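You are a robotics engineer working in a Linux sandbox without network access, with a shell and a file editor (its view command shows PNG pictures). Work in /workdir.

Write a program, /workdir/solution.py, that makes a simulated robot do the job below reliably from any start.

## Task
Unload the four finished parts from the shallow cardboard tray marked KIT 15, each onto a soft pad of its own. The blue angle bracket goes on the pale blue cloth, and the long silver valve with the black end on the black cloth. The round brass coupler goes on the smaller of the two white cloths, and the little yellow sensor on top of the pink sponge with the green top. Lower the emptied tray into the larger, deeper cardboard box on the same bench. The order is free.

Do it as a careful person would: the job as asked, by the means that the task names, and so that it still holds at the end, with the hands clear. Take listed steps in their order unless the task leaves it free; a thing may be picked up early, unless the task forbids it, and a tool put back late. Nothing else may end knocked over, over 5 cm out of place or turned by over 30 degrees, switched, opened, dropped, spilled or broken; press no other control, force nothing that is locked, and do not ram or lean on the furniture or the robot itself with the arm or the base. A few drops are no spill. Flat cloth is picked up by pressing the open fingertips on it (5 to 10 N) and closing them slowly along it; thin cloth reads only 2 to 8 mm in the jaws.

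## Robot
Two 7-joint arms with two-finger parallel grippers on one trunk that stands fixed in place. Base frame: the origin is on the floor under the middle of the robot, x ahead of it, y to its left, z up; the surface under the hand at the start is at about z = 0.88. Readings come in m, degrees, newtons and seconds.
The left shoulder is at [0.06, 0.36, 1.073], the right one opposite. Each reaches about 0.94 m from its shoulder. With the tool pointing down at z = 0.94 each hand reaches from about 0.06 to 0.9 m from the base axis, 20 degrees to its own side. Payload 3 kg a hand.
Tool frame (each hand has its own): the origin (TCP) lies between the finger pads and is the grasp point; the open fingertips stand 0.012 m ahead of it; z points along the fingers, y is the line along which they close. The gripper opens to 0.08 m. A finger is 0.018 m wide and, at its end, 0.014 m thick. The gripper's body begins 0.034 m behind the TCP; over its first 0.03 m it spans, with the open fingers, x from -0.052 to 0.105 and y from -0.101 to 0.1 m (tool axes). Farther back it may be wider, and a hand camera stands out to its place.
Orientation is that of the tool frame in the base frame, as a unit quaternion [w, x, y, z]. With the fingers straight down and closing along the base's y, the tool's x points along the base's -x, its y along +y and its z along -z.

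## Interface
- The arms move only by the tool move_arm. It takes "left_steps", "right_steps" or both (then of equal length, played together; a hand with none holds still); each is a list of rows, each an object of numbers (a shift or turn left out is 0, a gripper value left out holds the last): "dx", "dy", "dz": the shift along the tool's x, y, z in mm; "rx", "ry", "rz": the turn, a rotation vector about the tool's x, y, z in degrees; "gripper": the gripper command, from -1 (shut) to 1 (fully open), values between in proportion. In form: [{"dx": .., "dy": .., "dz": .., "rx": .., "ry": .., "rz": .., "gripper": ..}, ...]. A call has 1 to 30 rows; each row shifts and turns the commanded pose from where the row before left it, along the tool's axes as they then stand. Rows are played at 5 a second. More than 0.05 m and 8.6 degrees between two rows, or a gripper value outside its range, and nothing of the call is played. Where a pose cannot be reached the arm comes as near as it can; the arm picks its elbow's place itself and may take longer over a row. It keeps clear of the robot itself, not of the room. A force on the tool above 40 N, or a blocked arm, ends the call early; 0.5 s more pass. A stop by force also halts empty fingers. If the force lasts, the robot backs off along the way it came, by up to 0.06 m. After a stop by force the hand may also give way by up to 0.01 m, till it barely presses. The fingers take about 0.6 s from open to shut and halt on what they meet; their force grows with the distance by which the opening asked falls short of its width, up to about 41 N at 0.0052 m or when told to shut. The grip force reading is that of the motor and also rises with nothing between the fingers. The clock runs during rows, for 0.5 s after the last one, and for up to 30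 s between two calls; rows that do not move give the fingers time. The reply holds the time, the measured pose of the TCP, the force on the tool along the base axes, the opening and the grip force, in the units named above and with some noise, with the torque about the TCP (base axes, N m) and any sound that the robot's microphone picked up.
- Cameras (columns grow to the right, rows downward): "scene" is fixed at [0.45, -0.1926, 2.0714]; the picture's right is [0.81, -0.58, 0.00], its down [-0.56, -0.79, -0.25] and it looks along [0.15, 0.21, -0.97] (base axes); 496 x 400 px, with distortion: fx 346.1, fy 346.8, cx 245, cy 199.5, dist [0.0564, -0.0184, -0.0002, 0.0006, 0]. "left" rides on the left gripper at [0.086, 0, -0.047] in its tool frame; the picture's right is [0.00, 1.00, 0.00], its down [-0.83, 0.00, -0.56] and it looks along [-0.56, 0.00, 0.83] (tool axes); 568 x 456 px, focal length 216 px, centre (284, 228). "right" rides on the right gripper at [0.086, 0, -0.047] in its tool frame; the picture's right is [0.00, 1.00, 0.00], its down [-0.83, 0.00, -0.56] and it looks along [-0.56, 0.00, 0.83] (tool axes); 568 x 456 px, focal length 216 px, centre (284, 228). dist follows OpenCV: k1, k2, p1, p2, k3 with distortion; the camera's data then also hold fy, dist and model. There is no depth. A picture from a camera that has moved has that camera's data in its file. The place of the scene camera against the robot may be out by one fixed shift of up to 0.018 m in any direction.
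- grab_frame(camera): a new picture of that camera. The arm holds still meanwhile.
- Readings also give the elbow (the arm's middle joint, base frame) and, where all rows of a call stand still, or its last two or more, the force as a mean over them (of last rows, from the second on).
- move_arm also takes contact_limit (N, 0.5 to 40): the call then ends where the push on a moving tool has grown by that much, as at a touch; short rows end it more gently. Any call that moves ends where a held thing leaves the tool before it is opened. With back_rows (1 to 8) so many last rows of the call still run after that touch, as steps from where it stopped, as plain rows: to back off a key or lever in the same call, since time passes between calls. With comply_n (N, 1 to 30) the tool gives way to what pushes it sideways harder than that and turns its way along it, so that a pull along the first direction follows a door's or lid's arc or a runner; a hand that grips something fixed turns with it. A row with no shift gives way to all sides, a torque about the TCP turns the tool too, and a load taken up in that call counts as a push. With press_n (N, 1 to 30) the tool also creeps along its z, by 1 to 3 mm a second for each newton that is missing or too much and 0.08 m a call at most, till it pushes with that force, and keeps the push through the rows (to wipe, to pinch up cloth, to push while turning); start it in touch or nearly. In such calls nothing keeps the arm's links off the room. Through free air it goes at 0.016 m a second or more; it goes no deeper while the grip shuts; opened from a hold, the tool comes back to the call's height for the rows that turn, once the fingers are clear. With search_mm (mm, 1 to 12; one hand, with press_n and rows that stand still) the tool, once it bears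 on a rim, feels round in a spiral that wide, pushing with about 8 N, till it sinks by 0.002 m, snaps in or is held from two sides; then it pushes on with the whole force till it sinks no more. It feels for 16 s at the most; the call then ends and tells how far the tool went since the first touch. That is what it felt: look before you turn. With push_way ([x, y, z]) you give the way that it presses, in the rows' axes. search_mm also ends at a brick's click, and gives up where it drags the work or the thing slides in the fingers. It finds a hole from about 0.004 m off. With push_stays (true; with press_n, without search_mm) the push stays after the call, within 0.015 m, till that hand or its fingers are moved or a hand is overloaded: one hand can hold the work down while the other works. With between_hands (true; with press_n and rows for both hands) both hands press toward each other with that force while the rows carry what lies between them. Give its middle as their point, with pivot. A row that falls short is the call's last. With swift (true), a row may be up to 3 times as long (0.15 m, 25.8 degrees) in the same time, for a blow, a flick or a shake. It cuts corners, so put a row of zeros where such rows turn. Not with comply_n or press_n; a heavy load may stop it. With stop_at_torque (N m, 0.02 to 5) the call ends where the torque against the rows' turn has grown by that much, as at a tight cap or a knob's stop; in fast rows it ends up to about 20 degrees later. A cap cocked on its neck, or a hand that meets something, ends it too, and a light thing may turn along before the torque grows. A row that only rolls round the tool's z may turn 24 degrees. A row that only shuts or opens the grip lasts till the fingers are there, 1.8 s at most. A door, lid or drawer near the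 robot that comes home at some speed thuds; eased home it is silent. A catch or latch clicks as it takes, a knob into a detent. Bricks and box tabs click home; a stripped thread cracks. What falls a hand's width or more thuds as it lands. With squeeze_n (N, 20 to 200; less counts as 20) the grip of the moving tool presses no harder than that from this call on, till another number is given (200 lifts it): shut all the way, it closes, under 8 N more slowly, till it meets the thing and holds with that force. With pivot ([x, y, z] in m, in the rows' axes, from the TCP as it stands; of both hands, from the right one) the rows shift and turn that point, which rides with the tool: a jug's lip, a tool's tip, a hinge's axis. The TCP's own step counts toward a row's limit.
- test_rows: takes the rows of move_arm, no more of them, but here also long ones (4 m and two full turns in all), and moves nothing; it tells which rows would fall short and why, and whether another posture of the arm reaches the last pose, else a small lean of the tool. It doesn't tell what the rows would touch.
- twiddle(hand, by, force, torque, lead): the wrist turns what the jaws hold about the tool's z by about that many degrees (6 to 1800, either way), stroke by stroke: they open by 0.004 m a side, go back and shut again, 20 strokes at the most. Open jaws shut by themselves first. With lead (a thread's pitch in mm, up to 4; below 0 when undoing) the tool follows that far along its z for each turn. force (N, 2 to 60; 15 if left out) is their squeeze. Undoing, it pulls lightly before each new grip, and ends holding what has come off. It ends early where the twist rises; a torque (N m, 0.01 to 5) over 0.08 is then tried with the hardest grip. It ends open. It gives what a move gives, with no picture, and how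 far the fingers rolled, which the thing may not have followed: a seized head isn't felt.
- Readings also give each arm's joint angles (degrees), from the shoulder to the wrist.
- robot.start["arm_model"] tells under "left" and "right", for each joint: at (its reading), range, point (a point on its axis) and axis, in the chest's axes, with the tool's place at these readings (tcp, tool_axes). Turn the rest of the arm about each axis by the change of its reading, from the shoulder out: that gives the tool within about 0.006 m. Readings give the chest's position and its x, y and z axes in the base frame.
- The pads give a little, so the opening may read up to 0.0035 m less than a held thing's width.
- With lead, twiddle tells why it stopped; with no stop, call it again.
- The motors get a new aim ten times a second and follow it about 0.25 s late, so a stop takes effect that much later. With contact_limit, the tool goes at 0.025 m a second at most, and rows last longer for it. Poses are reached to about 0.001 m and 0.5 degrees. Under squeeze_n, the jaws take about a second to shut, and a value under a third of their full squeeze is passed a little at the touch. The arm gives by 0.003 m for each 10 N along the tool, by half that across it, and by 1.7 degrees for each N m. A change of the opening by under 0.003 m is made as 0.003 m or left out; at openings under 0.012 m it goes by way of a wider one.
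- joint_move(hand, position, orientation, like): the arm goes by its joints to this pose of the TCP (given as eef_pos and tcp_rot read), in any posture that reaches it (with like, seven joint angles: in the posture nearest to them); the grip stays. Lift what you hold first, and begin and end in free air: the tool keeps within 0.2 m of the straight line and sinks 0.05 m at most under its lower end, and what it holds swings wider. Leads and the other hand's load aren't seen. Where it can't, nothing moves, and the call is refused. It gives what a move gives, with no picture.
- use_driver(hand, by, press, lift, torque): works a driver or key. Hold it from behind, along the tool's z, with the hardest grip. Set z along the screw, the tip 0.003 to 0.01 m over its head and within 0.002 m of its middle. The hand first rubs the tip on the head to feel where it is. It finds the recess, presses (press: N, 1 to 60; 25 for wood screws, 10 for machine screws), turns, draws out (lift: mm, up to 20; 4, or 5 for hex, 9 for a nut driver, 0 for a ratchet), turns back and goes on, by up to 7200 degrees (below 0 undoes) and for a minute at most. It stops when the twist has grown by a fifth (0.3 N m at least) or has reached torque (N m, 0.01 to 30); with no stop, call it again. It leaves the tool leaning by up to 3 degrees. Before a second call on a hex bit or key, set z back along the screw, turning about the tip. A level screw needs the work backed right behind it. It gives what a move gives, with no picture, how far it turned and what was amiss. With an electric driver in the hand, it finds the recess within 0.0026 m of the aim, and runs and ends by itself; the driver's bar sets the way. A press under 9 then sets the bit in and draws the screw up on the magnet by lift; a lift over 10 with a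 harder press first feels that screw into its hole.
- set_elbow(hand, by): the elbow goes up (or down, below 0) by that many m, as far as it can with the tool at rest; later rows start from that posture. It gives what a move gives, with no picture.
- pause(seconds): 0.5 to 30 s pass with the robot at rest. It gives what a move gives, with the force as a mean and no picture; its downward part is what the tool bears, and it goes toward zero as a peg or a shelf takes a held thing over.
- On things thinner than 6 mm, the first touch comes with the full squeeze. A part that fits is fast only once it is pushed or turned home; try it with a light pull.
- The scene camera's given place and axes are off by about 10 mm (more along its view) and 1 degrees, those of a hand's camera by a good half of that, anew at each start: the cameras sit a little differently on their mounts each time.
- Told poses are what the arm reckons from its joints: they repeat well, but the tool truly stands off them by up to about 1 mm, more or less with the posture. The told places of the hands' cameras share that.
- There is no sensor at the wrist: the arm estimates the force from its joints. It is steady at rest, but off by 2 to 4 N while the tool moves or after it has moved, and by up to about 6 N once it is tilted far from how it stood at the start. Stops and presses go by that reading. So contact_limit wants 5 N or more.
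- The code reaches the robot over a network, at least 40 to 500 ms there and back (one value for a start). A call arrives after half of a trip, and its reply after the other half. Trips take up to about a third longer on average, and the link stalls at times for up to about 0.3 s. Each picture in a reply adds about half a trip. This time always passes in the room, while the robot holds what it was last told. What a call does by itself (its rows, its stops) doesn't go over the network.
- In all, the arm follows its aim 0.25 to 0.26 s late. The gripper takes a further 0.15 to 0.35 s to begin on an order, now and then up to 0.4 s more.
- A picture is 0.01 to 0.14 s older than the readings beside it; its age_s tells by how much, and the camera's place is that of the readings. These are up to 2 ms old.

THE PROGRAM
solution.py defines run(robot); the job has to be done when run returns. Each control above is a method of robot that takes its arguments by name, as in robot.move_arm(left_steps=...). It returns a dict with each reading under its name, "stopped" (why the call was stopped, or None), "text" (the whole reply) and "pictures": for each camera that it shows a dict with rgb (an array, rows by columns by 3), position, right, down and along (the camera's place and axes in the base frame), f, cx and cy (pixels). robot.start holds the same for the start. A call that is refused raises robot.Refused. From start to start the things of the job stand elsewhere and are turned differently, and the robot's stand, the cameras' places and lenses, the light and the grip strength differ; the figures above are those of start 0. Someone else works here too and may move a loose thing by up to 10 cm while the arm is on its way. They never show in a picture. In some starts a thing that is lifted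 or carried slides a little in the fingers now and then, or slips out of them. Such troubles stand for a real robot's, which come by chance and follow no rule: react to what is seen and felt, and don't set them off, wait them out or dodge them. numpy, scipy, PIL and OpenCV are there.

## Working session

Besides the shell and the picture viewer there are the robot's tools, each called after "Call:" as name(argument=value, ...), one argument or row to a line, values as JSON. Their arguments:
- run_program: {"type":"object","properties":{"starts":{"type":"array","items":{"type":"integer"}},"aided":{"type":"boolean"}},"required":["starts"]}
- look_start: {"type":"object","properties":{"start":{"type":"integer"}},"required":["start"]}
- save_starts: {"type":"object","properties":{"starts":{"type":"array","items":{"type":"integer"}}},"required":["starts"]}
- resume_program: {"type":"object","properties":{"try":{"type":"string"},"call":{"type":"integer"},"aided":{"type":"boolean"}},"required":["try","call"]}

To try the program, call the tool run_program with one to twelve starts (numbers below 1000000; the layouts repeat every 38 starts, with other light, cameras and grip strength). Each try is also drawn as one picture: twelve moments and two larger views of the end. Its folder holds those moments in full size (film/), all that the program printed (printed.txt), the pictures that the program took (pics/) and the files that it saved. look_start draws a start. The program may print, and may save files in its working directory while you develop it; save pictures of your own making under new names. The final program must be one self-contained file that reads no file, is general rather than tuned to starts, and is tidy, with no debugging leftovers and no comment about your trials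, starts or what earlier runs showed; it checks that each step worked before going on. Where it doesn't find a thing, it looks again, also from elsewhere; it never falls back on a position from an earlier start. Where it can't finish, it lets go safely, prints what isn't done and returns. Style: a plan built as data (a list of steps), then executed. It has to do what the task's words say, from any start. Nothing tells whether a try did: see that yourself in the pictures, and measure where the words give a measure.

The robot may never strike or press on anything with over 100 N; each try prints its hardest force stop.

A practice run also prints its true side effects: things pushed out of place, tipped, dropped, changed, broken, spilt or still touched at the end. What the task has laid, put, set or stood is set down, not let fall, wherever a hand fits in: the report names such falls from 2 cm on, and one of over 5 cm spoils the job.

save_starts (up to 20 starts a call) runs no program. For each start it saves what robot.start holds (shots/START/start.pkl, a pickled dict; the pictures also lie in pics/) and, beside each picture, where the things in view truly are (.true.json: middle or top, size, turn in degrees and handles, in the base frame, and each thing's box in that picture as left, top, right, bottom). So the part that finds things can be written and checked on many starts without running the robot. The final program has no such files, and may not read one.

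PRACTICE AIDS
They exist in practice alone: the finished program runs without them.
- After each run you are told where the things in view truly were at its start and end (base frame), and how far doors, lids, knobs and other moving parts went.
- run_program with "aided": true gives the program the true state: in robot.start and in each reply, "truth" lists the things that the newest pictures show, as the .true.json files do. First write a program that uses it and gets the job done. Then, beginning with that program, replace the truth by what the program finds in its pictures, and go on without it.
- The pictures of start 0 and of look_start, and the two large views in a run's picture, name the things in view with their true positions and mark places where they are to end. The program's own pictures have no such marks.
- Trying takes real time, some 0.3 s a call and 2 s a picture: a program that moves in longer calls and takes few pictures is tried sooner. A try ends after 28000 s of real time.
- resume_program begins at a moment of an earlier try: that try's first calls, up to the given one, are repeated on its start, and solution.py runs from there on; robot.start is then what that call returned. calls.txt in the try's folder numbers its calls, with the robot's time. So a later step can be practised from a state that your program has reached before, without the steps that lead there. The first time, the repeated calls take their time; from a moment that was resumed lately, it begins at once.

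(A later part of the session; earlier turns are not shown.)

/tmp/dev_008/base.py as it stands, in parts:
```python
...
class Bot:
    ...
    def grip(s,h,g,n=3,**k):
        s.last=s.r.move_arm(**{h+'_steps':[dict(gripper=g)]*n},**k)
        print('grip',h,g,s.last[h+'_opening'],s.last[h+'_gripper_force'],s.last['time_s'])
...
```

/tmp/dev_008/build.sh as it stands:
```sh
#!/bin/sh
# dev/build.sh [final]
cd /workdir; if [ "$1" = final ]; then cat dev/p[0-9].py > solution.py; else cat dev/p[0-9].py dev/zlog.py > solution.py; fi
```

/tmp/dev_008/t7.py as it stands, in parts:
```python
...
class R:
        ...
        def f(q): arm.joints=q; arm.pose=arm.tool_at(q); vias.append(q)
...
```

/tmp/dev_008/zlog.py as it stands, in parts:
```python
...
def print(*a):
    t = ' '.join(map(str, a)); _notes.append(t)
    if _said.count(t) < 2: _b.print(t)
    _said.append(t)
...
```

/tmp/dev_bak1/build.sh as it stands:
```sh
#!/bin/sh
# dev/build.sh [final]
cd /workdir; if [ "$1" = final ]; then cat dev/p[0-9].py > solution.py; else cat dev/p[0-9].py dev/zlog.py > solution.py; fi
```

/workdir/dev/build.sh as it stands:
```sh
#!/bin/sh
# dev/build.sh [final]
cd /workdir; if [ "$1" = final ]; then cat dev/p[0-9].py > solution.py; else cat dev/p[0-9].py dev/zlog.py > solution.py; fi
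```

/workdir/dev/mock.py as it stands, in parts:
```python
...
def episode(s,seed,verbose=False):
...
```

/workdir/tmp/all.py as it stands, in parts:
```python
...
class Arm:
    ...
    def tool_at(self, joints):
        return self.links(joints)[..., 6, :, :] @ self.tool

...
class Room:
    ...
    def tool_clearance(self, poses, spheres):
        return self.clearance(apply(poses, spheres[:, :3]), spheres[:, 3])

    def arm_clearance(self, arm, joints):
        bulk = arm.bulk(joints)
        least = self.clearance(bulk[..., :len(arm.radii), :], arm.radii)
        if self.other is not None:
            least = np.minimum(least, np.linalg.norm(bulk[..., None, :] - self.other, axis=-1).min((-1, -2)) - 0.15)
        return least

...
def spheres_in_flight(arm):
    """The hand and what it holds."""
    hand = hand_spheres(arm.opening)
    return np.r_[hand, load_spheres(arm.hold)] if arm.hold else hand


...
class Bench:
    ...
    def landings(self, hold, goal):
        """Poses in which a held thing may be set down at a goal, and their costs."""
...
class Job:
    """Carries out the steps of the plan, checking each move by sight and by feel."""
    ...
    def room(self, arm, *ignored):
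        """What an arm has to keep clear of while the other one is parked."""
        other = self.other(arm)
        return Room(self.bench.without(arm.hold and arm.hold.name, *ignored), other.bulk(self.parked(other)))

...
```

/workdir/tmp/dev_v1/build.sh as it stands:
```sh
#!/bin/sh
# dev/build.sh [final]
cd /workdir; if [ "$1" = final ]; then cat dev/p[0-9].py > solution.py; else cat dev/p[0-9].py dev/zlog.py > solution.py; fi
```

```bash
cd /workdir; pkill -f mock.py; cat > dev/t37.py <<'E'
import sys,time; sys.path.insert(0,'/workdir/dev')
import mock, lib, numpy as np, traceback
from t7 import *
old=lib.route
def route(arm,room,goal,shunned=()):
    t=time.process_time(); w=old(arm,room,goal,shunned); t=time.process_time()-t
    if w is None or t>4:
        nodes=np.array([arm.joints,goal]); sp=spheres_in_flight(arm)
        print('NO ROUTE' if w is None else 'slow',round(t),arm.side,arm.hold and arm.hold.name,len(shunned),np.degrees(nodes).round().astype(int).tolist(),arm.tool_at(nodes)[:,:3,3].round(2).tolist(),room.arm_clearance(arm,nodes),room.tool_clearance(arm.tool_at(nodes),sp), [f.name for f in traceback.extract_stack()][-5:-1],flush=True)
    return w
lib.route=route
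for a in sys.argv[1:]: mock.episode(*map(int,a.split(':')))
E
OMP_NUM_THREADS=1 timeout 240 python dev/t37.py 3:1:1 2>&1 | tail -40
```

```text
NO ROUTE 12 right None 0 [[-53, -37, 30, 128, 18, 86, -29], [35, 34, 0, 87, 23, 54, -83]] [[0.44, -0.44, 1.21], [0.63, 0.09, 0.97]] [0.047 0.05 ] [0.08  0.032] ['take_hold', 'take_hold', 'approach', 'travel']
NO ROUTE 18 right None 0 [[-53, -37, 30, 128, 18, 86, -29], [58, 38, -30, 86, 43, 61, -92]] [[0.44, -0.44, 1.21], [0.63, 0.09, 0.97]] [0.047 0.075] [0.08  0.032] ['take_hold', 'take_hold', 'approach', 'travel']
```

```bash
cd /workdir; sed -i 's/^old=lib.route/import faulthandler; faulthandler.dump_traceback_later(100,exit=True)\nold=lib.route/' dev/t37.py; OMP_NUM_THREADS=1 timeout 240 python dev/t37.py 3:1:1 2>&1 | tail -30 | cut -c1-200
```

```text
NO ROUTE 12 right None 0 [[-53, -37, 30, 128, 18, 86, -29], [35, 34, 0, 87, 23, 54, -83]] [[0.44, -0.44, 1.21], [0.63, 0.09, 0.97]] [0.047 0.05 ] [0.08  0.032] ['take_hold', 'take_hold', 'approach', '
NO ROUTE 19 right None 0 [[-53, -37, 30, 128, 18, 86, -29], [58, 38, -30, 86, 43, 61, -92]] [[0.44, -0.44, 1.21], [0.63, 0.09, 0.97]] [0.047 0.075] [0.08  0.032] ['take_hold', 'take_hold', 'approach',
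Timeout (0:01:40)!
Thread 0x00007f8c04ca4780 (most recent call first):
  File "/workdir/tmp/all.py", line 832 in clearance
  File "/workdir/tmp/all.py", line 837 in tool_clearance
  File "/workdir/tmp/all.py", line 871 in best_stance
  File "/workdir/tmp/all.py", line 970 in set_down
  File "/workdir/tmp/all.py", line 1511 in best_transfer
  File "/workdir/tmp/all.py", line 1524 in cost_after
  File "/workdir/tmp/all.py", line 1679 in best_slide
  File "/workdir/tmp/all.py", line 1687 in ease
  File "/workdir/tmp/all.py", line 1701 in move
  File "/workdir/dev/mock.py", line 79 in move
  File "/workdir/tmp/all.py", line 1729 in carry_out
  File "/workdir/tmp/all.py", line 1750 in run
  File "/workdir/dev/mock.py", line 81 in episode
  File "/workdir/dev/t37.py", line 13 in <module>
```

```bash
cd /workdir; cat > dev/t39.py <<'E'
import sys,time; sys.path.insert(0,'/workdir/dev')
import mock, lib, numpy as np, traceback
from t7 import *
old=lib.set_down; n=[0]
def set_down(arm,room,hold,landings,limit=np.inf):
    t=time.process_time(); w=old(arm,room,hold,landings,limit); t=time.process_time()-t
    if t>1:
        n[0]+=1; print('slow %.1f'%t,arm.side,hold.name,hold.width,len(landings[1]),(landings[1]<limit).sum(),round(limit,1),w and round(w.cost,1),[f.name for f in traceback.extract_stack()][-5:-1],flush=True)
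        if n[0]>25: sys.exit()
    return w
lib.set_down=set_down
ob=Job.best_transfer
def bt(s,*a):
    t=time.process_time(); r=ob(s,*a); print('transfer',a,'%.1f'%(time.process_time()-t),r and (round(r.cost,1),r.grip.arm.side,r.goal),flush=True); return r
Job.best_transfer=bt
for a in sys.argv[1:]: mock.episode(*map(int,a.split(':')))
E
OMP_NUM_THREADS=1 timeout 300 python dev/t39.py 3:1:1 2>&1 | tail -50 | cut -c1-200
```

```text
transfer ('bracket', 'blue cloth') 2.3 (np.float64(2.1), 'left', 'blue cloth')
transfer ('valve', 'black cloth') 1.3 (np.float64(2.4), 'left', 'black cloth')
transfer ('valve', 'black cloth') 0.4 (np.float64(4.2), 'left', 'black cloth')
transfer ('valve', 'black cloth') 0.3 (np.float64(5.9), 'right', 'black cloth')
transfer ('valve', 'black cloth') 0.3 (np.float64(6.2), 'right', 'black cloth')
transfer ('valve', 'black cloth') 0.3 (np.float64(9.9), 'right', 'black cloth')
transfer ('valve', 'black cloth') 1.0 (np.float64(1.3), 'left', 'black cloth')
transfer ('valve', 'black cloth') 1.1 (np.float64(1.3), 'left', 'black cloth')
transfer ('valve', 'black cloth') 0.9 (np.float64(1.3), 'left', 'black cloth')
transfer ('valve', 'black cloth') 1.2 (np.float64(1.3), 'left', 'black cloth')
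transfer ('valve', 'black cloth') 0.2 None
transfer ('coupler', 'small white cloth') 2.4 (np.float64(0.9), 'left', 'small white cloth')
transfer ('coupler', 'small white cloth') 2.3 (np.float64(0.9), 'left', 'small white cloth')
transfer ('sensor', 'sponge') 3.8 (np.float64(3.7), 'left', 'sponge')
transfer ('sensor', 'sponge') 1.2 (np.float64(307.7), 'left', 'bench')
transfer ('sensor', 'sponge') 1.3 (np.float64(310.0), 'left', 'bench')
transfer ('sensor', 'sponge') 21.6 (np.float64(301.5), 'left', 'bench')
transfer ('sensor', 'sponge') 24.7 (np.float64(301.5), 'left', 'bench')
transfer ('sensor', 'sponge') 2.4 (np.float64(29.1), 'left', 'bench')
transfer ('sensor', 'sponge') 0.6 None
transfer ('sensor', 'sponge') 0.7 None
transfer ('sensor', 'sponge') 23.1 (np.float64(301.5), 'left', 'bench')
transfer ('sensor', 'sponge') 24.6 (np.float64(301.4), 'left', 'bench')
transfer ('sensor', 'sponge') 14.1 (np.float64(29.7), 'left', 'bench')
transfer ('sensor', 'sponge') 0.6 None
transfer ('sensor', 'sponge') 0.4 None
transfer ('sensor', 'sponge') 13.1 (np.float64(301.9), 'left', 'bench')
transfer ('sensor', 'sponge') 14.7 (np.float64(303.8), 'left', 'bench')
transfer ('sensor', 'sponge') 22.1 (np.float64(301.5), 'left', 'bench')
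transfer ('sensor', 'sponge') 25.9 (np.float64(301.5), 'left', 'bench')
transfer ('sensor', 'sponge') 12.1 (np.float64(25.5), 'left', 'bench')
transfer ('sensor', 'sponge') 1.3 (np.float64(309.6), 'left', 'bench')
transfer ('sensor', 'sponge') 0.5 None
transfer ('sensor', 'sponge') 12.2 (np.float64(26.0), 'left', 'bench')
transfer ('sensor', 'sponge') 14.0 (np.float64(25.8), 'left', 'bench')
```

```bash
cd /workdir; sh dev/build.sh
```

```text
(no output)
```

Call:
run_program(
  starts=[59,56,61,62,64,65,41,46,38,40,49,60],
  aided=true,
)

```text
start 59: the program ran to its end; ended at 213 s after 115 calls; force stops 0; side effects: none; picture: runs/023_start59/film.png
truly, at the start (base frame, m): angle bracket middle [0.678, 0.209, 0.906], turned -90.0 degrees; test square middle [0.9, 0.16, 0.88], its own corners [[1.007, 0.047, 0.88], [1.013, 0.267, 0.88], [0.793, 0.273, 0.88], [0.787, 0.053, 0.88]], 100% lying open; solenoid valve middle [0.6, 0.094, 0.904], turned -90.0 degrees; test square middle [0.9, -0.11, 0.88], its own corners [[1.0, -0.23, 0.88], [1.02, -0.01, 0.88], [0.8, 0.01, 0.88], [0.78, -0.21, 0.88]], 100% lying open; air coupler middle [0.675, 0.099, 0.903], turned -90.0 degrees; shop rag middle [0.943, 0.418, 0.881], its own corners [[0.858, 0.494, 0.881], [0.867, 0.337, 0.881], [1.024, 0.343, 0.881], [1.015, 0.501, 0.881]], 100% lying open; proximity sensor middle [0.603, 0.204, 0.895], turned -90.0 degrees; scouring sponge middle [0.445, 0.268, 0.896]; kit box middle [0.641, 0.15, 0.902], turned -90.0 degrees; shipping box middle [0.531, -0.191, 0.925], turned -170.0 degrees; mixer hood middle [0.69, 0.6, 1.083], turned to -0.0 degrees (shut 0.0, open 80.0); mixer turntable middle [0.66, 0.6, 0.992], turned to 0.0 degrees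 (shut 0.0, open 360.0); ink tub middle [0.455, -0.132, 1.636], turned 115.0 degrees; ink tub middle [0.455, 0.007, 1.636], turned 91.0 degrees; ink mixer speed dial middle [0.804, 0.515, 0.936], turned to -0.0 degrees (shut 0.0, open 60.0)
truly, at the end (base frame, m): angle bracket middle [0.902, 0.159, 0.903], turned 74.0 degrees; test square middle [0.9, 0.16, 0.88], its own corners [[1.007, 0.047, 0.88], [1.013, 0.267, 0.88], [0.793, 0.273, 0.88], [0.787, 0.053, 0.88]], 100% lying open; solenoid valve middle [0.879, -0.112, 0.9], turned 10.0 degrees; test square middle [0.9, -0.11, 0.88], its own corners [[1.0, -0.23, 0.88], [1.02, -0.01, 0.88], [0.8, 0.01, 0.88], [0.78, -0.209, 0.88]], 100% lying open; air coupler middle [0.933, 0.408, 0.9], turned -86.0 degrees; shop rag middle [0.943, 0.418, 0.881], its own corners [[0.858, 0.494, 0.881], [0.867, 0.337, 0.881], [1.024, 0.343, 0.881], [1.015, 0.5, 0.881]], 100% lying open; proximity sensor middle [0.45, 0.269, 0.923], turned -121.0 degrees; scouring sponge middle [0.445, 0.268, 0.896]; kit box middle [0.535, -0.2, 0.906], turned -169.0 degrees; shipping box middle [0.531, -0.191, 0.925], turned -169.0 degrees; mixer hood middle [0.69, 0.6, 1.083], turned to -0.0 degrees (shut 0.0, open 80.0); mixer turntable middle [0.66, 0.6, 0.992], turned to 0.0 degrees (shut 0.0, open 360.0)
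truly, parts that move: mixer hood turns from 0 (shut) to 80 (open) degrees: -0 at the start, -0 to -0 on the way, -0 at the end; mixer turntable turns from 0 (shut) to 360 (open) degrees: 0 at the start, 0 to 0 on the way, 0 at the end; ink mixer speed dial turns from 0 (shut) to 60 (open) degrees: -0 at the start, -0 to -0 on the way, -0 at the end
done: bracket to the blue cloth
done: valve to the black cloth
done: coupler to the small white cloth
done: sensor to the sponge
done: tray to the box
cpu 37.5

start 56: the program ran to its end; ended at 262 s after 115 calls; force stops 0; side effects: none; picture: runs/023_start56/film.png
truly, at the start (base frame, m): angle bracket middle [0.551, 0.209, 0.906], turned -90.0 degrees; test square middle [0.9, 0.16, 0.88], its own corners [[1.007, 0.047, 0.88], [1.013, 0.267, 0.88], [0.793, 0.273, 0.88], [0.787, 0.053, 0.88]], 100% lying open; solenoid valve middle [0.473, 0.094, 0.904], turned -90.0 degrees; test square middle [0.9, -0.11, 0.88], its own corners [[1.0, -0.23, 0.88], [1.02, -0.01, 0.88], [0.8, 0.01, 0.88], [0.78, -0.21, 0.88]], 100% lying open; air coupler middle [0.548, 0.099, 0.903], turned -90.0 degrees; shop rag middle [0.943, 0.418, 0.881], its own corners [[0.858, 0.494, 0.881], [0.867, 0.337, 0.881], [1.024, 0.343, 0.881], [1.015, 0.501, 0.881]], 100% lying open; proximity sensor middle [0.476, 0.204, 0.895], turned -90.0 degrees; scouring sponge middle [0.386, 0.563, 0.896]; kit box middle [0.514, 0.15, 0.902], turned -90.0 degrees; shipping box middle [0.555, -0.206, 0.925], turned -32.0 degrees; ink tub middle [0.455, 0.136, 1.636], turned 100.0 degrees; ink tub middle [0.455, 0.282, 1.636], turned 90.0 degrees; ink tub middle [0.455, 0.007, 1.636], turned 91.0 degrees; ink tub middle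 [0.455, 0.406, 1.636], turned 100.0 degrees
truly, at the end (base frame, m): angle bracket middle [0.902, 0.159, 0.903], turned 74.0 degrees; test square middle [0.9, 0.16, 0.88], its own corners [[1.007, 0.047, 0.88], [1.013, 0.267, 0.88], [0.793, 0.273, 0.88], [0.787, 0.053, 0.88]], 100% lying open; solenoid valve middle [0.879, -0.11, 0.9], turned 10.0 degrees; test square middle [0.9, -0.11, 0.88], its own corners [[1.0, -0.23, 0.88], [1.02, -0.01, 0.88], [0.8, 0.01, 0.88], [0.78, -0.21, 0.88]], 100% lying open; air coupler middle [0.935, 0.409, 0.9], turned -87.0 degrees; shop rag middle [0.943, 0.418, 0.881], its own corners [[0.858, 0.494, 0.881], [0.867, 0.337, 0.881], [1.024, 0.343, 0.881], [1.015, 0.501, 0.881]], 100% lying open; proximity sensor middle [0.392, 0.566, 0.923], turned -20.0 degrees; scouring sponge middle [0.386, 0.563, 0.896]; kit box middle [0.548, -0.215, 0.906], turned -32.0 degrees; shipping box middle [0.555, -0.206, 0.925], turned -32.0 degrees; mixer hood middle [0.69, 0.6, 1.083], turned to -0.0 degrees (shut 0.0, open 80.0); mixer turntable middle [0.66, 0.6, 0.992], turned to 0.0 degrees (shut 0.0, open 360.0); ink tub middle [0.455, 0.406, 1.636], turned 100.0 degrees
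truly, parts that move: ink mixer speed dial turns from 0 (shut) to 60 (open) degrees: -0 at the start, -0 to -0 on the way, -0 at the end; mixer turntable turns from 0 (shut) to 360 (open) degrees: 0 at the start, 0 to 0 on the way, 0 at the end; mixer hood turns from 0 (shut) to 80 (open) degrees: -0 at the start, -0 to -0 on the way, -0 at the end
done: bracket to the blue cloth
done: valve to the black cloth
done: coupler to the small white cloth
done: sensor to the sponge
done: tray to the box
cpu 39.3

start 61: the program ran to its end; ended at 336 s after 136 calls; force stops 0; side effects: none; picture: runs/023_start61/film.png
truly, at the start (base frame, m): angle bracket middle [0.637, 0.106, 0.906], turned -90.0 degrees; test square middle [0.9, 0.21, 0.88], its own corners [[1.007, 0.096, 0.88], [1.013, 0.316, 0.88], [0.793, 0.323, 0.88], [0.787, 0.103, 0.88]], 100% lying open; solenoid valve middle [0.559, -0.009, 0.904], turned -90.0 degrees; test square middle [0.9, -0.06, 0.88], its own corners [[0.999, -0.18, 0.88], [1.02, 0.039, 0.88], [0.8, 0.059, 0.88], [0.78, -0.16, 0.88]], 100% lying open; air coupler middle [0.634, -0.004, 0.903], turned -90.0 degrees; shop rag middle [0.943, 0.468, 0.881], its own corners [[0.858, 0.544, 0.881], [0.867, 0.387, 0.881], [1.024, 0.393, 0.881], [1.015, 0.55, 0.881]], 100% lying open; proximity sensor middle [0.562, 0.101, 0.895], turned -90.0 degrees; scouring sponge middle [0.695, 0.339, 0.896]; kit box middle [0.6, 0.047, 0.902], turned -90.0 degrees; shipping box middle [0.547, -0.288, 0.925], turned -150.0 degrees; ink tub middle [0.455, 0.186, 1.636], turned 100.0 degrees; ink tub middle [0.455, 0.057, 1.636], turned 91.0 degrees; test square middle [0.9, -0.33, 0.88], its own corners [[1.015, -0.435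, 0.88], [1.005, -0.215, 0.88], [0.785, -0.225, 0.88], [0.795, -0.445, 0.88]], 100% lying open; ink tub middle [0.455, 0.332, 1.636], turned 90.0 degrees
truly, at the end (base frame, m): angle bracket middle [0.902, 0.211, 0.903], turned 103.0 degrees; test square middle [0.9, 0.21, 0.88], its own corners [[1.007, 0.096, 0.88], [1.013, 0.316, 0.88], [0.793, 0.323, 0.88], [0.787, 0.103, 0.88]], 100% lying open; solenoid valve middle [0.883, -0.075, 0.9], turned 10.0 degrees; test square middle [0.9, -0.06, 0.88], its own corners [[0.999, -0.18, 0.88], [1.02, 0.039, 0.88], [0.801, 0.059, 0.88], [0.78, -0.16, 0.88]], 100% lying open; air coupler middle [0.934, 0.459, 0.9], turned 26.0 degrees; shop rag middle [0.943, 0.468, 0.881], its own corners [[0.858, 0.544, 0.881], [0.867, 0.387, 0.881], [1.024, 0.393, 0.881], [1.015, 0.55, 0.881]], 100% lying open; proximity sensor middle [0.697, 0.342, 0.923], turned -151.0 degrees; scouring sponge middle [0.695, 0.339, 0.896]; kit box middle [0.55, -0.296, 0.906], turned -150.0 degrees; shipping box middle [0.547, -0.288, 0.925], turned -150.0 degrees; mixer hood middle [0.69, 0.65, 1.083], turned to -0.0 degrees (shut 0.0, open 80.0); mixer turntable middle [0.66, 0.65, 0.992], turned to 0.0 degrees (shut 0.0, open 360.0)
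truly, parts that move: ink mixer speed dial turns from 0 (shut) to 60 (open) degrees: -0 at the start, -0 to -0 on the way, -0 at the end; mixer hood turns from 0 (shut) to 80 (open) degrees: -0 at the start, -0 to -0 on the way, -0 at the end; mixer turntable turns from 0 (shut) to 360 (open) degrees: 0 at the start, 0 to 0 on the way, 0 at the end
the sensor slipped out of the fingers
done: bracket to the blue cloth
done: valve to the black cloth
done: coupler to the small white cloth
done: sensor to the sponge
done: tray to the box
cpu 44.8

start 62: the program ran to its end; ended at 238 s after 114 calls; force stops 0; side effects: none; picture: runs/023_start62/film.png
truly, at the start (base frame, m): angle bracket middle [0.547, 0.209, 0.906], turned -90.0 degrees; test square middle [0.9, 0.16, 0.88], its own corners [[1.007, 0.046, 0.88], [1.013, 0.266, 0.88], [0.793, 0.273, 0.88], [0.787, 0.053, 0.88]], 100% lying open; solenoid valve middle [0.469, 0.094, 0.904], turned -90.0 degrees; test square middle [0.9, -0.11, 0.88], its own corners [[0.999, -0.23, 0.88], [1.02, -0.011, 0.88], [0.8, 0.009, 0.88], [0.78, -0.21, 0.88]], 100% lying open; air coupler middle [0.544, 0.099, 0.903], turned -90.0 degrees; shop rag middle [0.943, 0.418, 0.881], its own corners [[0.858, 0.494, 0.881], [0.867, 0.337, 0.881], [1.024, 0.343, 0.881], [1.015, 0.5, 0.881]], 100% lying open; proximity sensor middle [0.472, 0.204, 0.895], turned -90.0 degrees; scouring sponge middle [0.521, 0.342, 0.896]; kit box middle [0.51, 0.15, 0.902], turned -90.0 degrees; shipping box middle [0.599, -0.256, 0.925], turned 71.0 degrees; mixer hood middle [0.69, 0.6, 1.083], turned to -0.0 degrees (shut 0.0, open 80.0); mixer turntable middle [0.66, 0.6, 0.992], turned to 0.0 degrees (shut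 0.0, open 360.0); ink tub middle [0.455, 0.282, 1.636], turned 90.0 degrees
truly, at the end (base frame, m): angle bracket middle [0.902, 0.159, 0.903], turned 73.0 degrees; test square middle [0.9, 0.16, 0.88], its own corners [[1.007, 0.046, 0.88], [1.013, 0.266, 0.88], [0.793, 0.273, 0.88], [0.787, 0.053, 0.88]], 100% lying open; solenoid valve middle [0.877, -0.111, 0.9], turned 10.0 degrees; test square middle [0.9, -0.11, 0.88], its own corners [[0.999, -0.23, 0.88], [1.02, -0.011, 0.88], [0.8, 0.009, 0.88], [0.78, -0.21, 0.88]], 100% lying open; air coupler middle [0.933, 0.41, 0.9], turned -89.0 degrees; shop rag middle [0.943, 0.418, 0.881], its own corners [[0.858, 0.494, 0.881], [0.867, 0.337, 0.881], [1.024, 0.343, 0.881], [1.015, 0.5, 0.881]], 100% lying open; proximity sensor middle [0.524, 0.346, 0.923], turned -145.0 degrees; scouring sponge middle [0.521, 0.342, 0.896]; kit box middle [0.59, -0.252, 0.906], turned -109.0 degrees; shipping box middle [0.599, -0.256, 0.925], turned 71.0 degrees; mixer hood middle [0.69, 0.6, 1.083], turned to -0.0 degrees (shut 0.0, open 80.0); mixer turntable middle [0.66, 0.6, 0.992], turned to 0.0 degrees (shut 0.0, open 360.0)
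truly, parts that move: mixer hood turns from 0 (shut) to 80 (open) degrees: -0 at the start, -0 to -0 on the way, -0 at the end; mixer turntable turns from 0 (shut) to 360 (open) degrees: 0 at the start, 0 to 0 on the way, 0 at the end; ink mixer speed dial turns from 0 (shut) to 60 (open) degrees: -0 at the start, -0 to -0 on the way, -0 at the end; ink mixer mix button slides from 0 (shut) to 4 (open) mm: -0 at the start, -0 to -0 on the way, -0 at the end
done: bracket to the blue cloth
done: valve to the black cloth
done: coupler to the small white cloth
done: sensor to the sponge
done: tray to the box
cpu 39.4

start 64: the program ran to its end; ended at 294 s after 147 calls; force stops 0; side effects: none; picture: runs/023_start64/film.png
truly, at the start (base frame, m): angle bracket middle [0.637, 0.221, 0.906], turned -90.0 degrees; test square middle [0.9, 0.21, 0.88], its own corners [[1.007, 0.096, 0.88], [1.013, 0.316, 0.88], [0.793, 0.323, 0.88], [0.787, 0.103, 0.88]], 100% lying open; solenoid valve middle [0.559, 0.106, 0.904], turned -90.0 degrees; test square middle [0.9, -0.06, 0.88], its own corners [[0.999, -0.18, 0.88], [1.02, 0.039, 0.88], [0.8, 0.059, 0.88], [0.78, -0.16, 0.88]], 100% lying open; air coupler middle [0.634, 0.111, 0.903], turned -90.0 degrees; shop rag middle [0.943, 0.468, 0.881], its own corners [[0.858, 0.544, 0.881], [0.867, 0.387, 0.881], [1.024, 0.393, 0.881], [1.015, 0.55, 0.881]], 100% lying open; proximity sensor middle [0.562, 0.216, 0.895], turned -90.0 degrees; scouring sponge middle [0.714, 0.419, 0.896]; kit box middle [0.6, 0.162, 0.902], turned -90.0 degrees; shipping box middle [0.537, -0.174, 0.925], turned -13.0 degrees; mixer hood middle [0.69, 0.65, 1.083], turned to -0.0 degrees (shut 0.0, open 80.0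); ink tub middle [0.455, 0.186, 1.636], turned 100.0 degrees; ink tub middle [0.455, 0.057, 1.636], turned 91.0 degrees; mixer turntable middle [0.66, 0.65, 0.992], turned to 0.0 degrees (shut 0.0, open 360.0)
truly, at the end (base frame, m): angle bracket middle [0.899, 0.21, 0.903], turned 73.0 degrees; test square middle [0.9, 0.21, 0.88], its own corners [[1.006, 0.096, 0.88], [1.013, 0.316, 0.88], [0.793, 0.323, 0.88], [0.787, 0.103, 0.88]], 100% lying open; solenoid valve middle [0.884, -0.075, 0.9], turned 25.0 degrees; test square middle [0.9, -0.06, 0.88], its own corners [[0.999, -0.18, 0.88], [1.02, 0.039, 0.88], [0.801, 0.059, 0.88], [0.78, -0.16, 0.88]], 100% lying open; air coupler middle [0.927, 0.456, 0.901], turned 35.0 degrees; shop rag middle [0.943, 0.468, 0.881], its own corners [[0.858, 0.544, 0.881], [0.867, 0.387, 0.881], [1.024, 0.393, 0.881], [1.015, 0.55, 0.881]], 100% lying open; proximity sensor middle [0.712, 0.416, 0.923], turned 121.0 degrees; scouring sponge middle [0.714, 0.419, 0.896]; kit box middle [0.533, -0.185, 0.906], turned -14.0 degrees; shipping box middle [0.537, -0.174, 0.925], turned -13.0 degrees; mixer hood middle [0.69, 0.65, 1.083], turned to -0.0 degrees (shut 0.0, open 80.0); mixer turntable middle [0.66, 0.65, 0.992], turned to 0.0 degrees (shut 0.0, open 360.0)
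truly, parts that move: mixer hood turns from 0 (shut) to 80 (open) degrees: -0 at the start, -0 to -0 on the way, -0 at the end; mixer turntable turns from 0 (shut) to 360 (open) degrees: 0 at the start, 0 to 0 on the way, 0 at the end; ink mixer speed dial turns from 0 (shut) to 60 (open) degrees: -0 at the start, -0 to -0 on the way, -0 at the end; ink mixer mix button slides from 0 (shut) to 4 (open) mm: -0 at the start, -0 to -0 on the way, -0 at the end
the sensor slipped out of the fingers
done: bracket to the blue cloth
done: valve to the black cloth
done: coupler to the small white cloth
done: sensor to the sponge
done: tray to the box
cpu 58.0

start 65: the program ran to its end; ended at 247 s after 119 calls; force stops 0; side effects: none; picture: runs/023_start65/film.png
truly, at the start (base frame, m): angle bracket middle [0.537, 0.131, 0.906], turned -90.0 degrees; test square middle [0.8, 0.16, 0.88], its own corners [[0.907, 0.046, 0.88], [0.913, 0.266, 0.88], [0.693, 0.273, 0.88], [0.687, 0.053, 0.88]], 100% lying open; solenoid valve middle [0.459, 0.016, 0.904], turned -90.0 degrees; test square middle [0.8, -0.11, 0.88], its own corners [[0.899, -0.23, 0.88], [0.92, -0.011, 0.88], [0.7, 0.009, 0.88], [0.68, -0.21, 0.88]], 100% lying open; air coupler middle [0.534, 0.021, 0.903], turned -90.0 degrees; shop rag middle [0.843, 0.418, 0.881], its own corners [[0.758, 0.494, 0.881], [0.767, 0.337, 0.881], [0.924, 0.343, 0.881], [0.915, 0.5, 0.881]], 100% lying open; proximity sensor middle [0.462, 0.126, 0.895], turned -90.0 degrees; scouring sponge middle [0.346, 0.486, 0.896]; kit box middle [0.5, 0.072, 0.902], turned -90.0 degrees; shipping box middle [0.421, -0.379, 0.925], turned -76.0 degrees; mixer hood middle [0.59, 0.6, 1.083], turned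 to -0.0 degrees (shut 0.0, open 80.0); mixer turntable middle [0.56, 0.6, 0.992], turned to 0.0 degrees (shut 0.0, open 360.0); ink mixer speed dial middle [0.704, 0.515, 0.936], turned to -0.0 degrees (shut 0.0, open 60.0); test square middle [0.8, -0.38, 0.88], its own corners [[0.915, -0.485, 0.88], [0.905, -0.265, 0.88], [0.685, -0.275, 0.88], [0.695, -0.495, 0.88]], 100% lying open
truly, at the end (base frame, m): angle bracket middle [0.801, 0.161, 0.903], turned -33.0 degrees; test square middle [0.8, 0.16, 0.88], its own corners [[0.907, 0.047, 0.88], [0.913, 0.266, 0.88], [0.694, 0.273, 0.88], [0.687, 0.053, 0.88]], 100% lying open; solenoid valve middle [0.8, -0.109, 0.9], turned -111.0 degrees; test square middle [0.8, -0.11, 0.88], its own corners [[0.899, -0.23, 0.88], [0.92, -0.011, 0.88], [0.701, 0.009, 0.88], [0.68, -0.21, 0.88]], 100% lying open; air coupler middle [0.843, 0.418, 0.9], turned -162.0 degrees; shop rag middle [0.843, 0.418, 0.881], its own corners [[0.758, 0.494, 0.881], [0.767, 0.337, 0.881], [0.924, 0.343, 0.881], [0.915, 0.5, 0.881]], 100% lying open; proximity sensor middle [0.34, 0.487, 0.923], turned -12.0 degrees; scouring sponge middle [0.346, 0.486, 0.896]; kit box middle [0.417, -0.369, 0.906], turned -77.0 degrees; shipping box middle [0.421, -0.379, 0.925], turned -76.0 degrees; mixer hood middle [0.59, 0.6, 1.083], turned to -0.0 degrees (shut 0.0, open 80.0); mixer turntable middle [0.56, 0.6, 0.992], turned to 0.0 degrees (shut 0.0, open 360.0); ink mixer speed dial middle [0.704, 0.515, 0.936], turned to -0.0 degrees (shut 0.0, open 60.0)
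truly, parts that move: mixer hood turns from 0 (shut) to 80 (open) degrees: -0 at the start, -0 to -0 on the way, -0 at the end; mixer turntable turns from 0 (shut) to 360 (open) degrees: 0 at the start, 0 to 0 on the way, 0 at the end; ink mixer speed dial turns from 0 (shut) to 60 (open) degrees: -0 at the start, -0 to -0 on the way, -0 at the end; ink mixer mix button slides from 0 (shut) to 4 (open) mm: -0 at the start, -0 to -0 on the way, -0 at the end
the bracket lies differently now
done: bracket to the blue cloth
done: valve to the black cloth
done: coupler to the small white cloth
done: sensor to the sponge
done: tray to the box
cpu 44.1

start 41: the program ran to its end; ended at 240 s after 119 calls; force stops 0; side effects: none; picture: runs/023_start41/film.png
truly, at the start (base frame, m): angle bracket middle [0.537, 0.266, 0.906], turned -90.0 degrees; test square middle [0.8, 0.26, 0.88], its own corners [[0.907, 0.147, 0.88], [0.913, 0.367, 0.88], [0.693, 0.373, 0.88], [0.687, 0.153, 0.88]], 100% lying open; solenoid valve middle [0.459, 0.151, 0.904], turned -90.0 degrees; test square middle [0.8, -0.01, 0.88], its own corners [[0.9, -0.13, 0.88], [0.92, 0.09, 0.88], [0.7, 0.11, 0.88], [0.68, -0.11, 0.88]], 100% lying open; air coupler middle [0.534, 0.156, 0.903], turned -90.0 degrees; shop rag middle [0.843, 0.518, 0.881], its own corners [[0.758, 0.594, 0.881], [0.767, 0.437, 0.881], [0.924, 0.443, 0.881], [0.915, 0.601, 0.881]], 100% lying open; proximity sensor middle [0.462, 0.261, 0.895], turned -90.0 degrees; scouring sponge middle [0.311, 0.671, 0.896]; kit box middle [0.5, 0.207, 0.902], turned -90.0 degrees; shipping box middle [0.429, -0.246, 0.925], turned 106.0 degrees; mixer hood middle [0.59, 0.7, 1.083], turned to -0.0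 degrees (shut 0.0, open 80.0); mixer turntable middle [0.56, 0.7, 0.992], turned to 0.0 degrees (shut 0.0, open 360.0); ink tub middle [0.355, 0.382, 1.636], turned 90.0 degrees; ink tub middle [0.355, 0.506, 1.636], turned 100.0 degrees; ink mixer speed dial middle [0.704, 0.615, 0.936], turned to -0.0 degrees (shut 0.0, open 60.0)
truly, at the end (base frame, m): angle bracket middle [0.803, 0.26, 0.903], turned -92.0 degrees; test square middle [0.8, 0.26, 0.88], its own corners [[0.907, 0.147, 0.88], [0.913, 0.367, 0.88], [0.693, 0.373, 0.88], [0.687, 0.153, 0.88]], 100% lying open; solenoid valve middle [0.801, -0.01, 0.9], turned -35.0 degrees; test square middle [0.8, -0.01, 0.88], its own corners [[0.9, -0.13, 0.88], [0.92, 0.09, 0.88], [0.701, 0.11, 0.88], [0.68, -0.11, 0.88]], 100% lying open; air coupler middle [0.844, 0.519, 0.9], turned -165.0 degrees; shop rag middle [0.843, 0.518, 0.881], its own corners [[0.758, 0.594, 0.881], [0.767, 0.437, 0.881], [0.924, 0.443, 0.881], [0.915, 0.601, 0.881]], 100% lying open; proximity sensor middle [0.309, 0.673, 0.923], turned -79.0 degrees; scouring sponge middle [0.311, 0.671, 0.896]; kit box middle [0.435, -0.242, 0.906], turned -73.0 degrees; shipping box middle [0.429, -0.246, 0.925], turned 106.0 degrees; mixer hood middle [0.59, 0.7, 1.083], turned to -0.0 degrees (shut 0.0, open 80.0); mixer turntable middle [0.56, 0.7, 0.992], turned to 0.0 degrees (shut 0.0, open 360.0); ink tub middle [0.355, 0.506, 1.636], turned 100.0 degrees; ink tub middle [0.355, 0.382, 1.636], turned 90.0 degrees
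truly, parts that move: mixer hood turns from 0 (shut) to 80 (open) degrees: -0 at the start, -0 to -0 on the way, -0 at the end; mixer turntable turns from 0 (shut) to 360 (open) degrees: 0 at the start, 0 to 0 on the way, 0 at the end; ink mixer speed dial turns from 0 (shut) to 60 (open) degrees: -0 at the start, -0 to -0 on the way, -0 at the end; ink mixer mix button slides from 0 (shut) to 4 (open) mm: -0 at the start, -0 to -0 on the way, -0 at the end
the sensor lies differently now
done: bracket to the blue cloth
done: valve to the black cloth
done: coupler to the small white cloth
done: sensor to the sponge
done: tray to the box
cpu 49.9

start 46: the program ran to its end; ended at 318 s after 154 calls; force stops 0; side effects: none; picture: runs/023_start46/film.png
truly, at the start (base frame, m): angle bracket middle [0.587, 0.153, 0.906], turned -90.0 degrees; test square middle [0.85, 0.21, 0.88], its own corners [[0.957, 0.096, 0.88], [0.963, 0.316, 0.88], [0.743, 0.323, 0.88], [0.737, 0.103, 0.88]], 100% lying open; solenoid valve middle [0.509, 0.038, 0.904], turned -90.0 degrees; test square middle [0.85, -0.06, 0.88], its own corners [[0.949, -0.18, 0.88], [0.97, 0.039, 0.88], [0.75, 0.059, 0.88], [0.73, -0.16, 0.88]], 100% lying open; air coupler middle [0.584, 0.043, 0.903], turned -90.0 degrees; shop rag middle [0.893, 0.468, 0.881], its own corners [[0.808, 0.544, 0.881], [0.817, 0.387, 0.881], [0.974, 0.393, 0.881], [0.965, 0.55, 0.881]], 100% lying open; proximity sensor middle [0.512, 0.148, 0.895], turned -90.0 degrees; scouring sponge middle [0.402, 0.491, 0.896]; kit box middle [0.55, 0.094, 0.902], turned -90.0 degrees; shipping box middle [0.518, -0.215, 0.925], turned -13.0 degrees; mixer hood middle [0.64, 0.65, 1.083], turned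 to -0.0 degrees (shut 0.0, open 80.0); ink tub middle [0.405, 0.332, 1.636], turned 90.0 degrees; ink tub middle [0.405, 0.186, 1.636], turned 100.0 degrees; mixer turntable middle [0.61, 0.65, 0.992], turned to 0.0 degrees (shut 0.0, open 360.0)
truly, at the end (base frame, m): angle bracket middle [0.847, 0.212, 0.903], turned 73.0 degrees; test square middle [0.85, 0.21, 0.88], its own corners [[0.957, 0.096, 0.88], [0.963, 0.316, 0.88], [0.743, 0.323, 0.88], [0.737, 0.103, 0.88]], 100% lying open; solenoid valve middle [0.851, -0.062, 0.9], turned 10.0 degrees; test square middle [0.85, -0.06, 0.88], its own corners [[0.949, -0.18, 0.88], [0.97, 0.039, 0.88], [0.75, 0.059, 0.88], [0.73, -0.16, 0.88]], 100% lying open; air coupler middle [0.896, 0.47, 0.9], turned -116.0 degrees; shop rag middle [0.893, 0.468, 0.881], its own corners [[0.808, 0.544, 0.881], [0.817, 0.387, 0.881], [0.974, 0.393, 0.881], [0.965, 0.55, 0.881]], 100% lying open; proximity sensor middle [0.4, 0.492, 0.923], turned 43.0 degrees; scouring sponge middle [0.402, 0.491, 0.896]; kit box middle [0.521, -0.226, 0.906], turned -13.0 degrees; shipping box middle [0.518, -0.215, 0.925], turned -13.0 degrees; mixer hood middle [0.64, 0.65, 1.083], turned to -0.0 degrees (shut 0.0, open 80.0); mixer turntable middle [0.61, 0.65, 0.992], turned to 0.0 degrees (shut 0.0, open 360.0)
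truly, parts that move: mixer hood turns from 0 (shut) to 80 (open) degrees: -0 at the start, -0 to -0 on the way, -0 at the end; mixer turntable turns from 0 (shut) to 360 (open) degrees: 0 at the start, 0 to 0 on the way, 0 at the end; ink mixer speed dial turns from 0 (shut) to 60 (open) degrees: -0 at the start, -0 to -0 on the way, -0 at the end
the sensor slipped out of the fingers
the tray slipped out of the fingers
done: bracket to the blue cloth
done: valve to the black cloth
done: coupler to the small white cloth
done: sensor to the sponge
done: tray to the box
cpu 56.1

start 38: the program ran to its end; ended at 229 s after 109 calls; force stops 0; side effects: none; picture: runs/023_start38/film.png
truly, at the start (base frame, m): angle bracket middle [0.663, -0.037, 0.906], turned 90.0 degrees; test square middle [0.4, -0.06, 0.88], its own corners [[0.293, 0.053, 0.88], [0.287, -0.166, 0.88], [0.507, -0.173, 0.88], [0.513, 0.047, 0.88]], 100% lying open; solenoid valve middle [0.741, 0.078, 0.904], turned 90.0 degrees; test square middle [0.4, 0.21, 0.88], its own corners [[0.3, 0.33, 0.88], [0.28, 0.111, 0.88], [0.499, 0.091, 0.88], [0.519, 0.31, 0.88]], 100% lying open; air coupler middle [0.666, 0.073, 0.903], turned 90.0 degrees; shop rag middle [0.357, -0.318, 0.881], its own corners [[0.442, -0.394, 0.881], [0.433, -0.237, 0.881], [0.276, -0.243, 0.881], [0.285, -0.4, 0.881]], 100% lying open; proximity sensor middle [0.738, -0.032, 0.895], turned 90.0 degrees; scouring sponge middle [0.854, -0.009, 0.896]; kit box middle [0.7, 0.022, 0.902], turned 90.0 degrees; shipping box middle [0.769, 0.451, 0.925], turned -61.0 degrees; test square middle [0.4, 0.48, 0.88], its own corners [[0.285, 0.585, 0.88], [0.295, 0.365, 0.88], [0.515, 0.375,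 0.88], [0.505, 0.595, 0.88]], 100% lying open; mixer hood middle [0.61, -0.5, 1.083], turned to -0.0 degrees (shut 0.0, open 80.0); ink mixer speed dial middle [0.496, -0.415, 0.936], turned to -0.0 degrees (shut 0.0, open 60.0)
truly, at the end (base frame, m): angle bracket middle [0.403, -0.06, 0.903], turned 103.0 degrees; test square middle [0.4, -0.06, 0.88], its own corners [[0.293, 0.053, 0.88], [0.287, -0.166, 0.88], [0.507, -0.173, 0.88], [0.513, 0.047, 0.88]], 100% lying open; solenoid valve middle [0.401, 0.211, 0.9], turned 85.0 degrees; test square middle [0.4, 0.21, 0.88], its own corners [[0.3, 0.33, 0.88], [0.28, 0.111, 0.88], [0.499, 0.091, 0.88], [0.519, 0.31, 0.88]], 100% lying open; air coupler middle [0.358, -0.316, 0.9], turned 26.0 degrees; shop rag middle [0.357, -0.318, 0.881], its own corners [[0.442, -0.394, 0.881], [0.433, -0.237, 0.881], [0.276, -0.243, 0.881], [0.285, -0.4, 0.881]], 100% lying open; proximity sensor middle [0.853, -0.007, 0.923], turned 6.0 degrees; scouring sponge middle [0.854, -0.009, 0.896]; kit box middle [0.778, 0.46, 0.906], turned 120.0 degrees; shipping box middle [0.769, 0.451, 0.925], turned -61.0 degrees; mixer hood middle [0.61, -0.5, 1.083], turned to -0.0 degrees (shut 0.0, open 80.0); ink mixer mix button middle [0.502, -0.585, 0.944], slid to -0.0 (shut 0.0, open 0.004); ink mixer speed dial middle [0.496, -0.415, 0.936], turned to -0.0 degrees (shut 0.0, open 60.0); test square middle [0.4, 0.48, 0.88], its own corners [[0.285, 0.585, 0.88], [0.295, 0.365, 0.88], [0.515, 0.375, 0.88], [0.505, 0.595, 0.88]], 100% lying open; mixer turntable middle [0.64, -0.5, 0.992], turned to 0.0 degrees (shut 0.0, open 360.0); ink batch tub middle [0.402, -0.751, 0.936], turned -95.0 degrees
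truly, parts that move: mixer hood turns from 0 (shut) to 80 (open) degrees: -0 at the start, -0 to -0 on the way, -0 at the end; ink mixer speed dial turns from 0 (shut) to 60 (open) degrees: -0 at the start, -0 to -0 on the way, -0 at the end; mixer turntable turns from 0 (shut) to 360 (open) degrees: 0 at the start, 0 to 0 on the way, 0 at the end; ink mixer mix button slides from 0 (shut) to 4 (open) mm: -0 at the start, -0 to -0 on the way, -0 at the end
done: bracket to the blue cloth
done: valve to the black cloth
done: coupler to the small white cloth
done: sensor to the sponge
done: tray to the box
cpu 35.7

start 40: the program ran to its end; ended at 255 s after 125 calls; force stops 0; side effects: none; picture: runs/023_start40/film.png
truly, at the start (base frame, m): angle bracket middle [0.714, -0.117, 0.906], turned 90.0 degrees; test square middle [0.45, -0.11, 0.88], its own corners [[0.343, 0.003, 0.88], [0.337, -0.216, 0.88], [0.557, -0.223, 0.88], [0.563, -0.003, 0.88]], 100% lying open; solenoid valve middle [0.791, -0.002, 0.904], turned 90.0 degrees; test square middle [0.45, 0.16, 0.88], its own corners [[0.35, 0.28, 0.88], [0.33, 0.061, 0.88], [0.55, 0.041, 0.88], [0.569, 0.26, 0.88]], 100% lying open; air coupler middle [0.716, -0.007, 0.903], turned 90.0 degrees; shop rag middle [0.407, -0.368, 0.881], its own corners [[0.492, -0.444, 0.881], [0.483, -0.287, 0.881], [0.326, -0.293, 0.881], [0.335, -0.45, 0.881]], 100% lying open; proximity sensor middle [0.788, -0.112, 0.895], turned 90.0 degrees; scouring sponge middle [0.9, -0.253, 0.896]; kit box middle [0.75, -0.058, 0.902], turned 90.0 degrees; shipping box middle [0.805, 0.343, 0.925], turned -143.0 degrees; ink mixer speed dial middle [0.546, -0.464, 0.936], turned to -0.0 degrees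 (shut 0.0, open 60.0); test square middle [0.45, 0.43, 0.88], its own corners [[0.335, 0.535, 0.88], [0.345, 0.315, 0.88], [0.565, 0.325, 0.88], [0.555, 0.545, 0.88]], 100% lying open; mixer hood middle [0.66, -0.55, 1.083], turned to -0.0 degrees (shut 0.0, open 80.0)
truly, at the end (base frame, m): angle bracket middle [0.452, -0.109, 0.903], turned 103.0 degrees; test square middle [0.45, -0.11, 0.88], its own corners [[0.344, 0.004, 0.88], [0.337, -0.216, 0.88], [0.557, -0.223, 0.88], [0.563, -0.003, 0.88]], 100% lying open; solenoid valve middle [0.45, 0.161, 0.9], turned 115.0 degrees; test square middle [0.45, 0.16, 0.88], its own corners [[0.35, 0.28, 0.88], [0.33, 0.061, 0.88], [0.549, 0.041, 0.88], [0.569, 0.26, 0.88]], 100% lying open; air coupler middle [0.405, -0.368, 0.9], turned -26.0 degrees; shop rag middle [0.407, -0.368, 0.881], its own corners [[0.492, -0.444, 0.881], [0.483, -0.287, 0.881], [0.326, -0.293, 0.881], [0.335, -0.45, 0.881]], 100% lying open; proximity sensor middle [0.901, -0.253, 0.923], turned 17.0 degrees; scouring sponge middle [0.9, -0.253, 0.896]; kit box middle [0.814, 0.336, 0.906], turned 37.0 degrees; shipping box middle [0.805, 0.343, 0.925], turned -143.0 degrees; mixer hood middle [0.66, -0.55, 1.083], turned to -0.0 degrees (shut 0.0, open 80.0); ink mixer speed dial middle [0.546, -0.464, 0.936], turned to -0.0 degrees (shut 0.0, open 60.0); test square middle [0.45, 0.43, 0.88], its own corners [[0.335, 0.535, 0.88], [0.345, 0.315, 0.88], [0.565, 0.325, 0.88], [0.555, 0.545, 0.88]], 100% lying open; ink mixer mix button middle [0.552, -0.635, 0.944], slid to -0.0 (shut 0.0, open 0.004); mixer turntable middle [0.69, -0.55, 0.992], turned to 0.0 degrees (shut 0.0, open 360.0); ink batch tub middle [0.452, -0.801, 0.936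], turned -95.0 degrees
truly, parts that move: ink mixer speed dial turns from 0 (shut) to 60 (open) degrees: -0 at the start, -0 to -0 on the way, -0 at the end; mixer hood turns from 0 (shut) to 80 (open) degrees: -0 at the start, -0 to -0 on the way, -0 at the end; mixer turntable turns from 0 (shut) to 360 (open) degrees: 0 at the start, 0 to 0 on the way, 0 at the end; ink mixer mix button slides from 0 (shut) to 4 (open) mm: -0 at the start, -0 to -0 on the way, -0 at the end
the grip on the sensor failed
done: bracket to the blue cloth
done: valve to the black cloth
done: coupler to the small white cloth
done: sensor to the sponge
done: tray to the box
cpu 35.5

start 49: the program ran to its end; ended at 254 s after 123 calls; force stops 0; side effects: none; picture: runs/023_start49/film.png
truly, at the start (base frame, m): angle bracket middle [0.763, -0.029, 0.906], turned 90.0 degrees; test square middle [0.5, -0.16, 0.88], its own corners [[0.393, -0.047, 0.88], [0.387, -0.266, 0.88], [0.607, -0.273, 0.88], [0.613, -0.053, 0.88]], 100% lying open; solenoid valve middle [0.841, 0.086, 0.904], turned 90.0 degrees; test square middle [0.5, 0.11, 0.88], its own corners [[0.4, 0.23, 0.88], [0.38, 0.011, 0.88], [0.6, -0.009, 0.88], [0.619, 0.21, 0.88]], 100% lying open; air coupler middle [0.766, 0.081, 0.903], turned 90.0 degrees; shop rag middle [0.457, -0.418, 0.881], its own corners [[0.542, -0.494, 0.881], [0.533, -0.337, 0.881], [0.376, -0.343, 0.881], [0.385, -0.5, 0.881]], 100% lying open; proximity sensor middle [0.838, -0.024, 0.895], turned 90.0 degrees; scouring sponge middle [0.857, -0.187, 0.896]; kit box middle [0.8, 0.03, 0.902], turned 90.0 degrees; shipping box middle [0.795, 0.395, 0.925], turned -94.0 degrees; test square middle [0.5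, 0.38, 0.88], its own corners [[0.385, 0.485, 0.88], [0.395, 0.265, 0.88], [0.615, 0.275, 0.88], [0.605, 0.495, 0.88]], 100% lying open
truly, at the end (base frame, m): angle bracket middle [0.502, -0.163, 0.903], turned 73.0 degrees; test square middle [0.5, -0.16, 0.88], its own corners [[0.393, -0.047, 0.88], [0.387, -0.266, 0.88], [0.607, -0.273, 0.88], [0.613, -0.053, 0.88]], 100% lying open; solenoid valve middle [0.501, 0.112, 0.9], turned 85.0 degrees; test square middle [0.5, 0.11, 0.88], its own corners [[0.4, 0.23, 0.88], [0.38, 0.011, 0.88], [0.6, -0.009, 0.88], [0.619, 0.21, 0.88]], 100% lying open; air coupler middle [0.456, -0.418, 0.9], turned 53.0 degrees; shop rag middle [0.457, -0.418, 0.881], its own corners [[0.542, -0.494, 0.881], [0.533, -0.337, 0.881], [0.376, -0.343, 0.881], [0.385, -0.5, 0.881]], 100% lying open; proximity sensor middle [0.857, -0.188, 0.923], turned -40.0 degrees; scouring sponge middle [0.857, -0.187, 0.896]; kit box middle [0.805, 0.396, 0.906], turned 86.0 degrees; shipping box middle [0.795, 0.395, 0.925], turned -94.0 degrees; ink mixer speed dial middle [0.596, -0.514, 0.936], turned to -0.0 degrees (shut 0.0, open 60.0); test square middle [0.5, 0.38, 0.88], its own corners [[0.385, 0.485, 0.88], [0.395, 0.265, 0.88], [0.615, 0.275, 0.88], [0.605, 0.495, 0.88]], 100% lying open; mixer hood middle [0.71, -0.6, 1.083], turned to -0.0 degrees (shut 0.0, open 80.0); ink mixer mix button middle [0.602, -0.685, 0.944], slid to -0.0 (shut 0.0, open 0.004); mixer turntable middle [0.74, -0.6, 0.992], turned to 0.0 degrees (shut 0.0, open 360.0)
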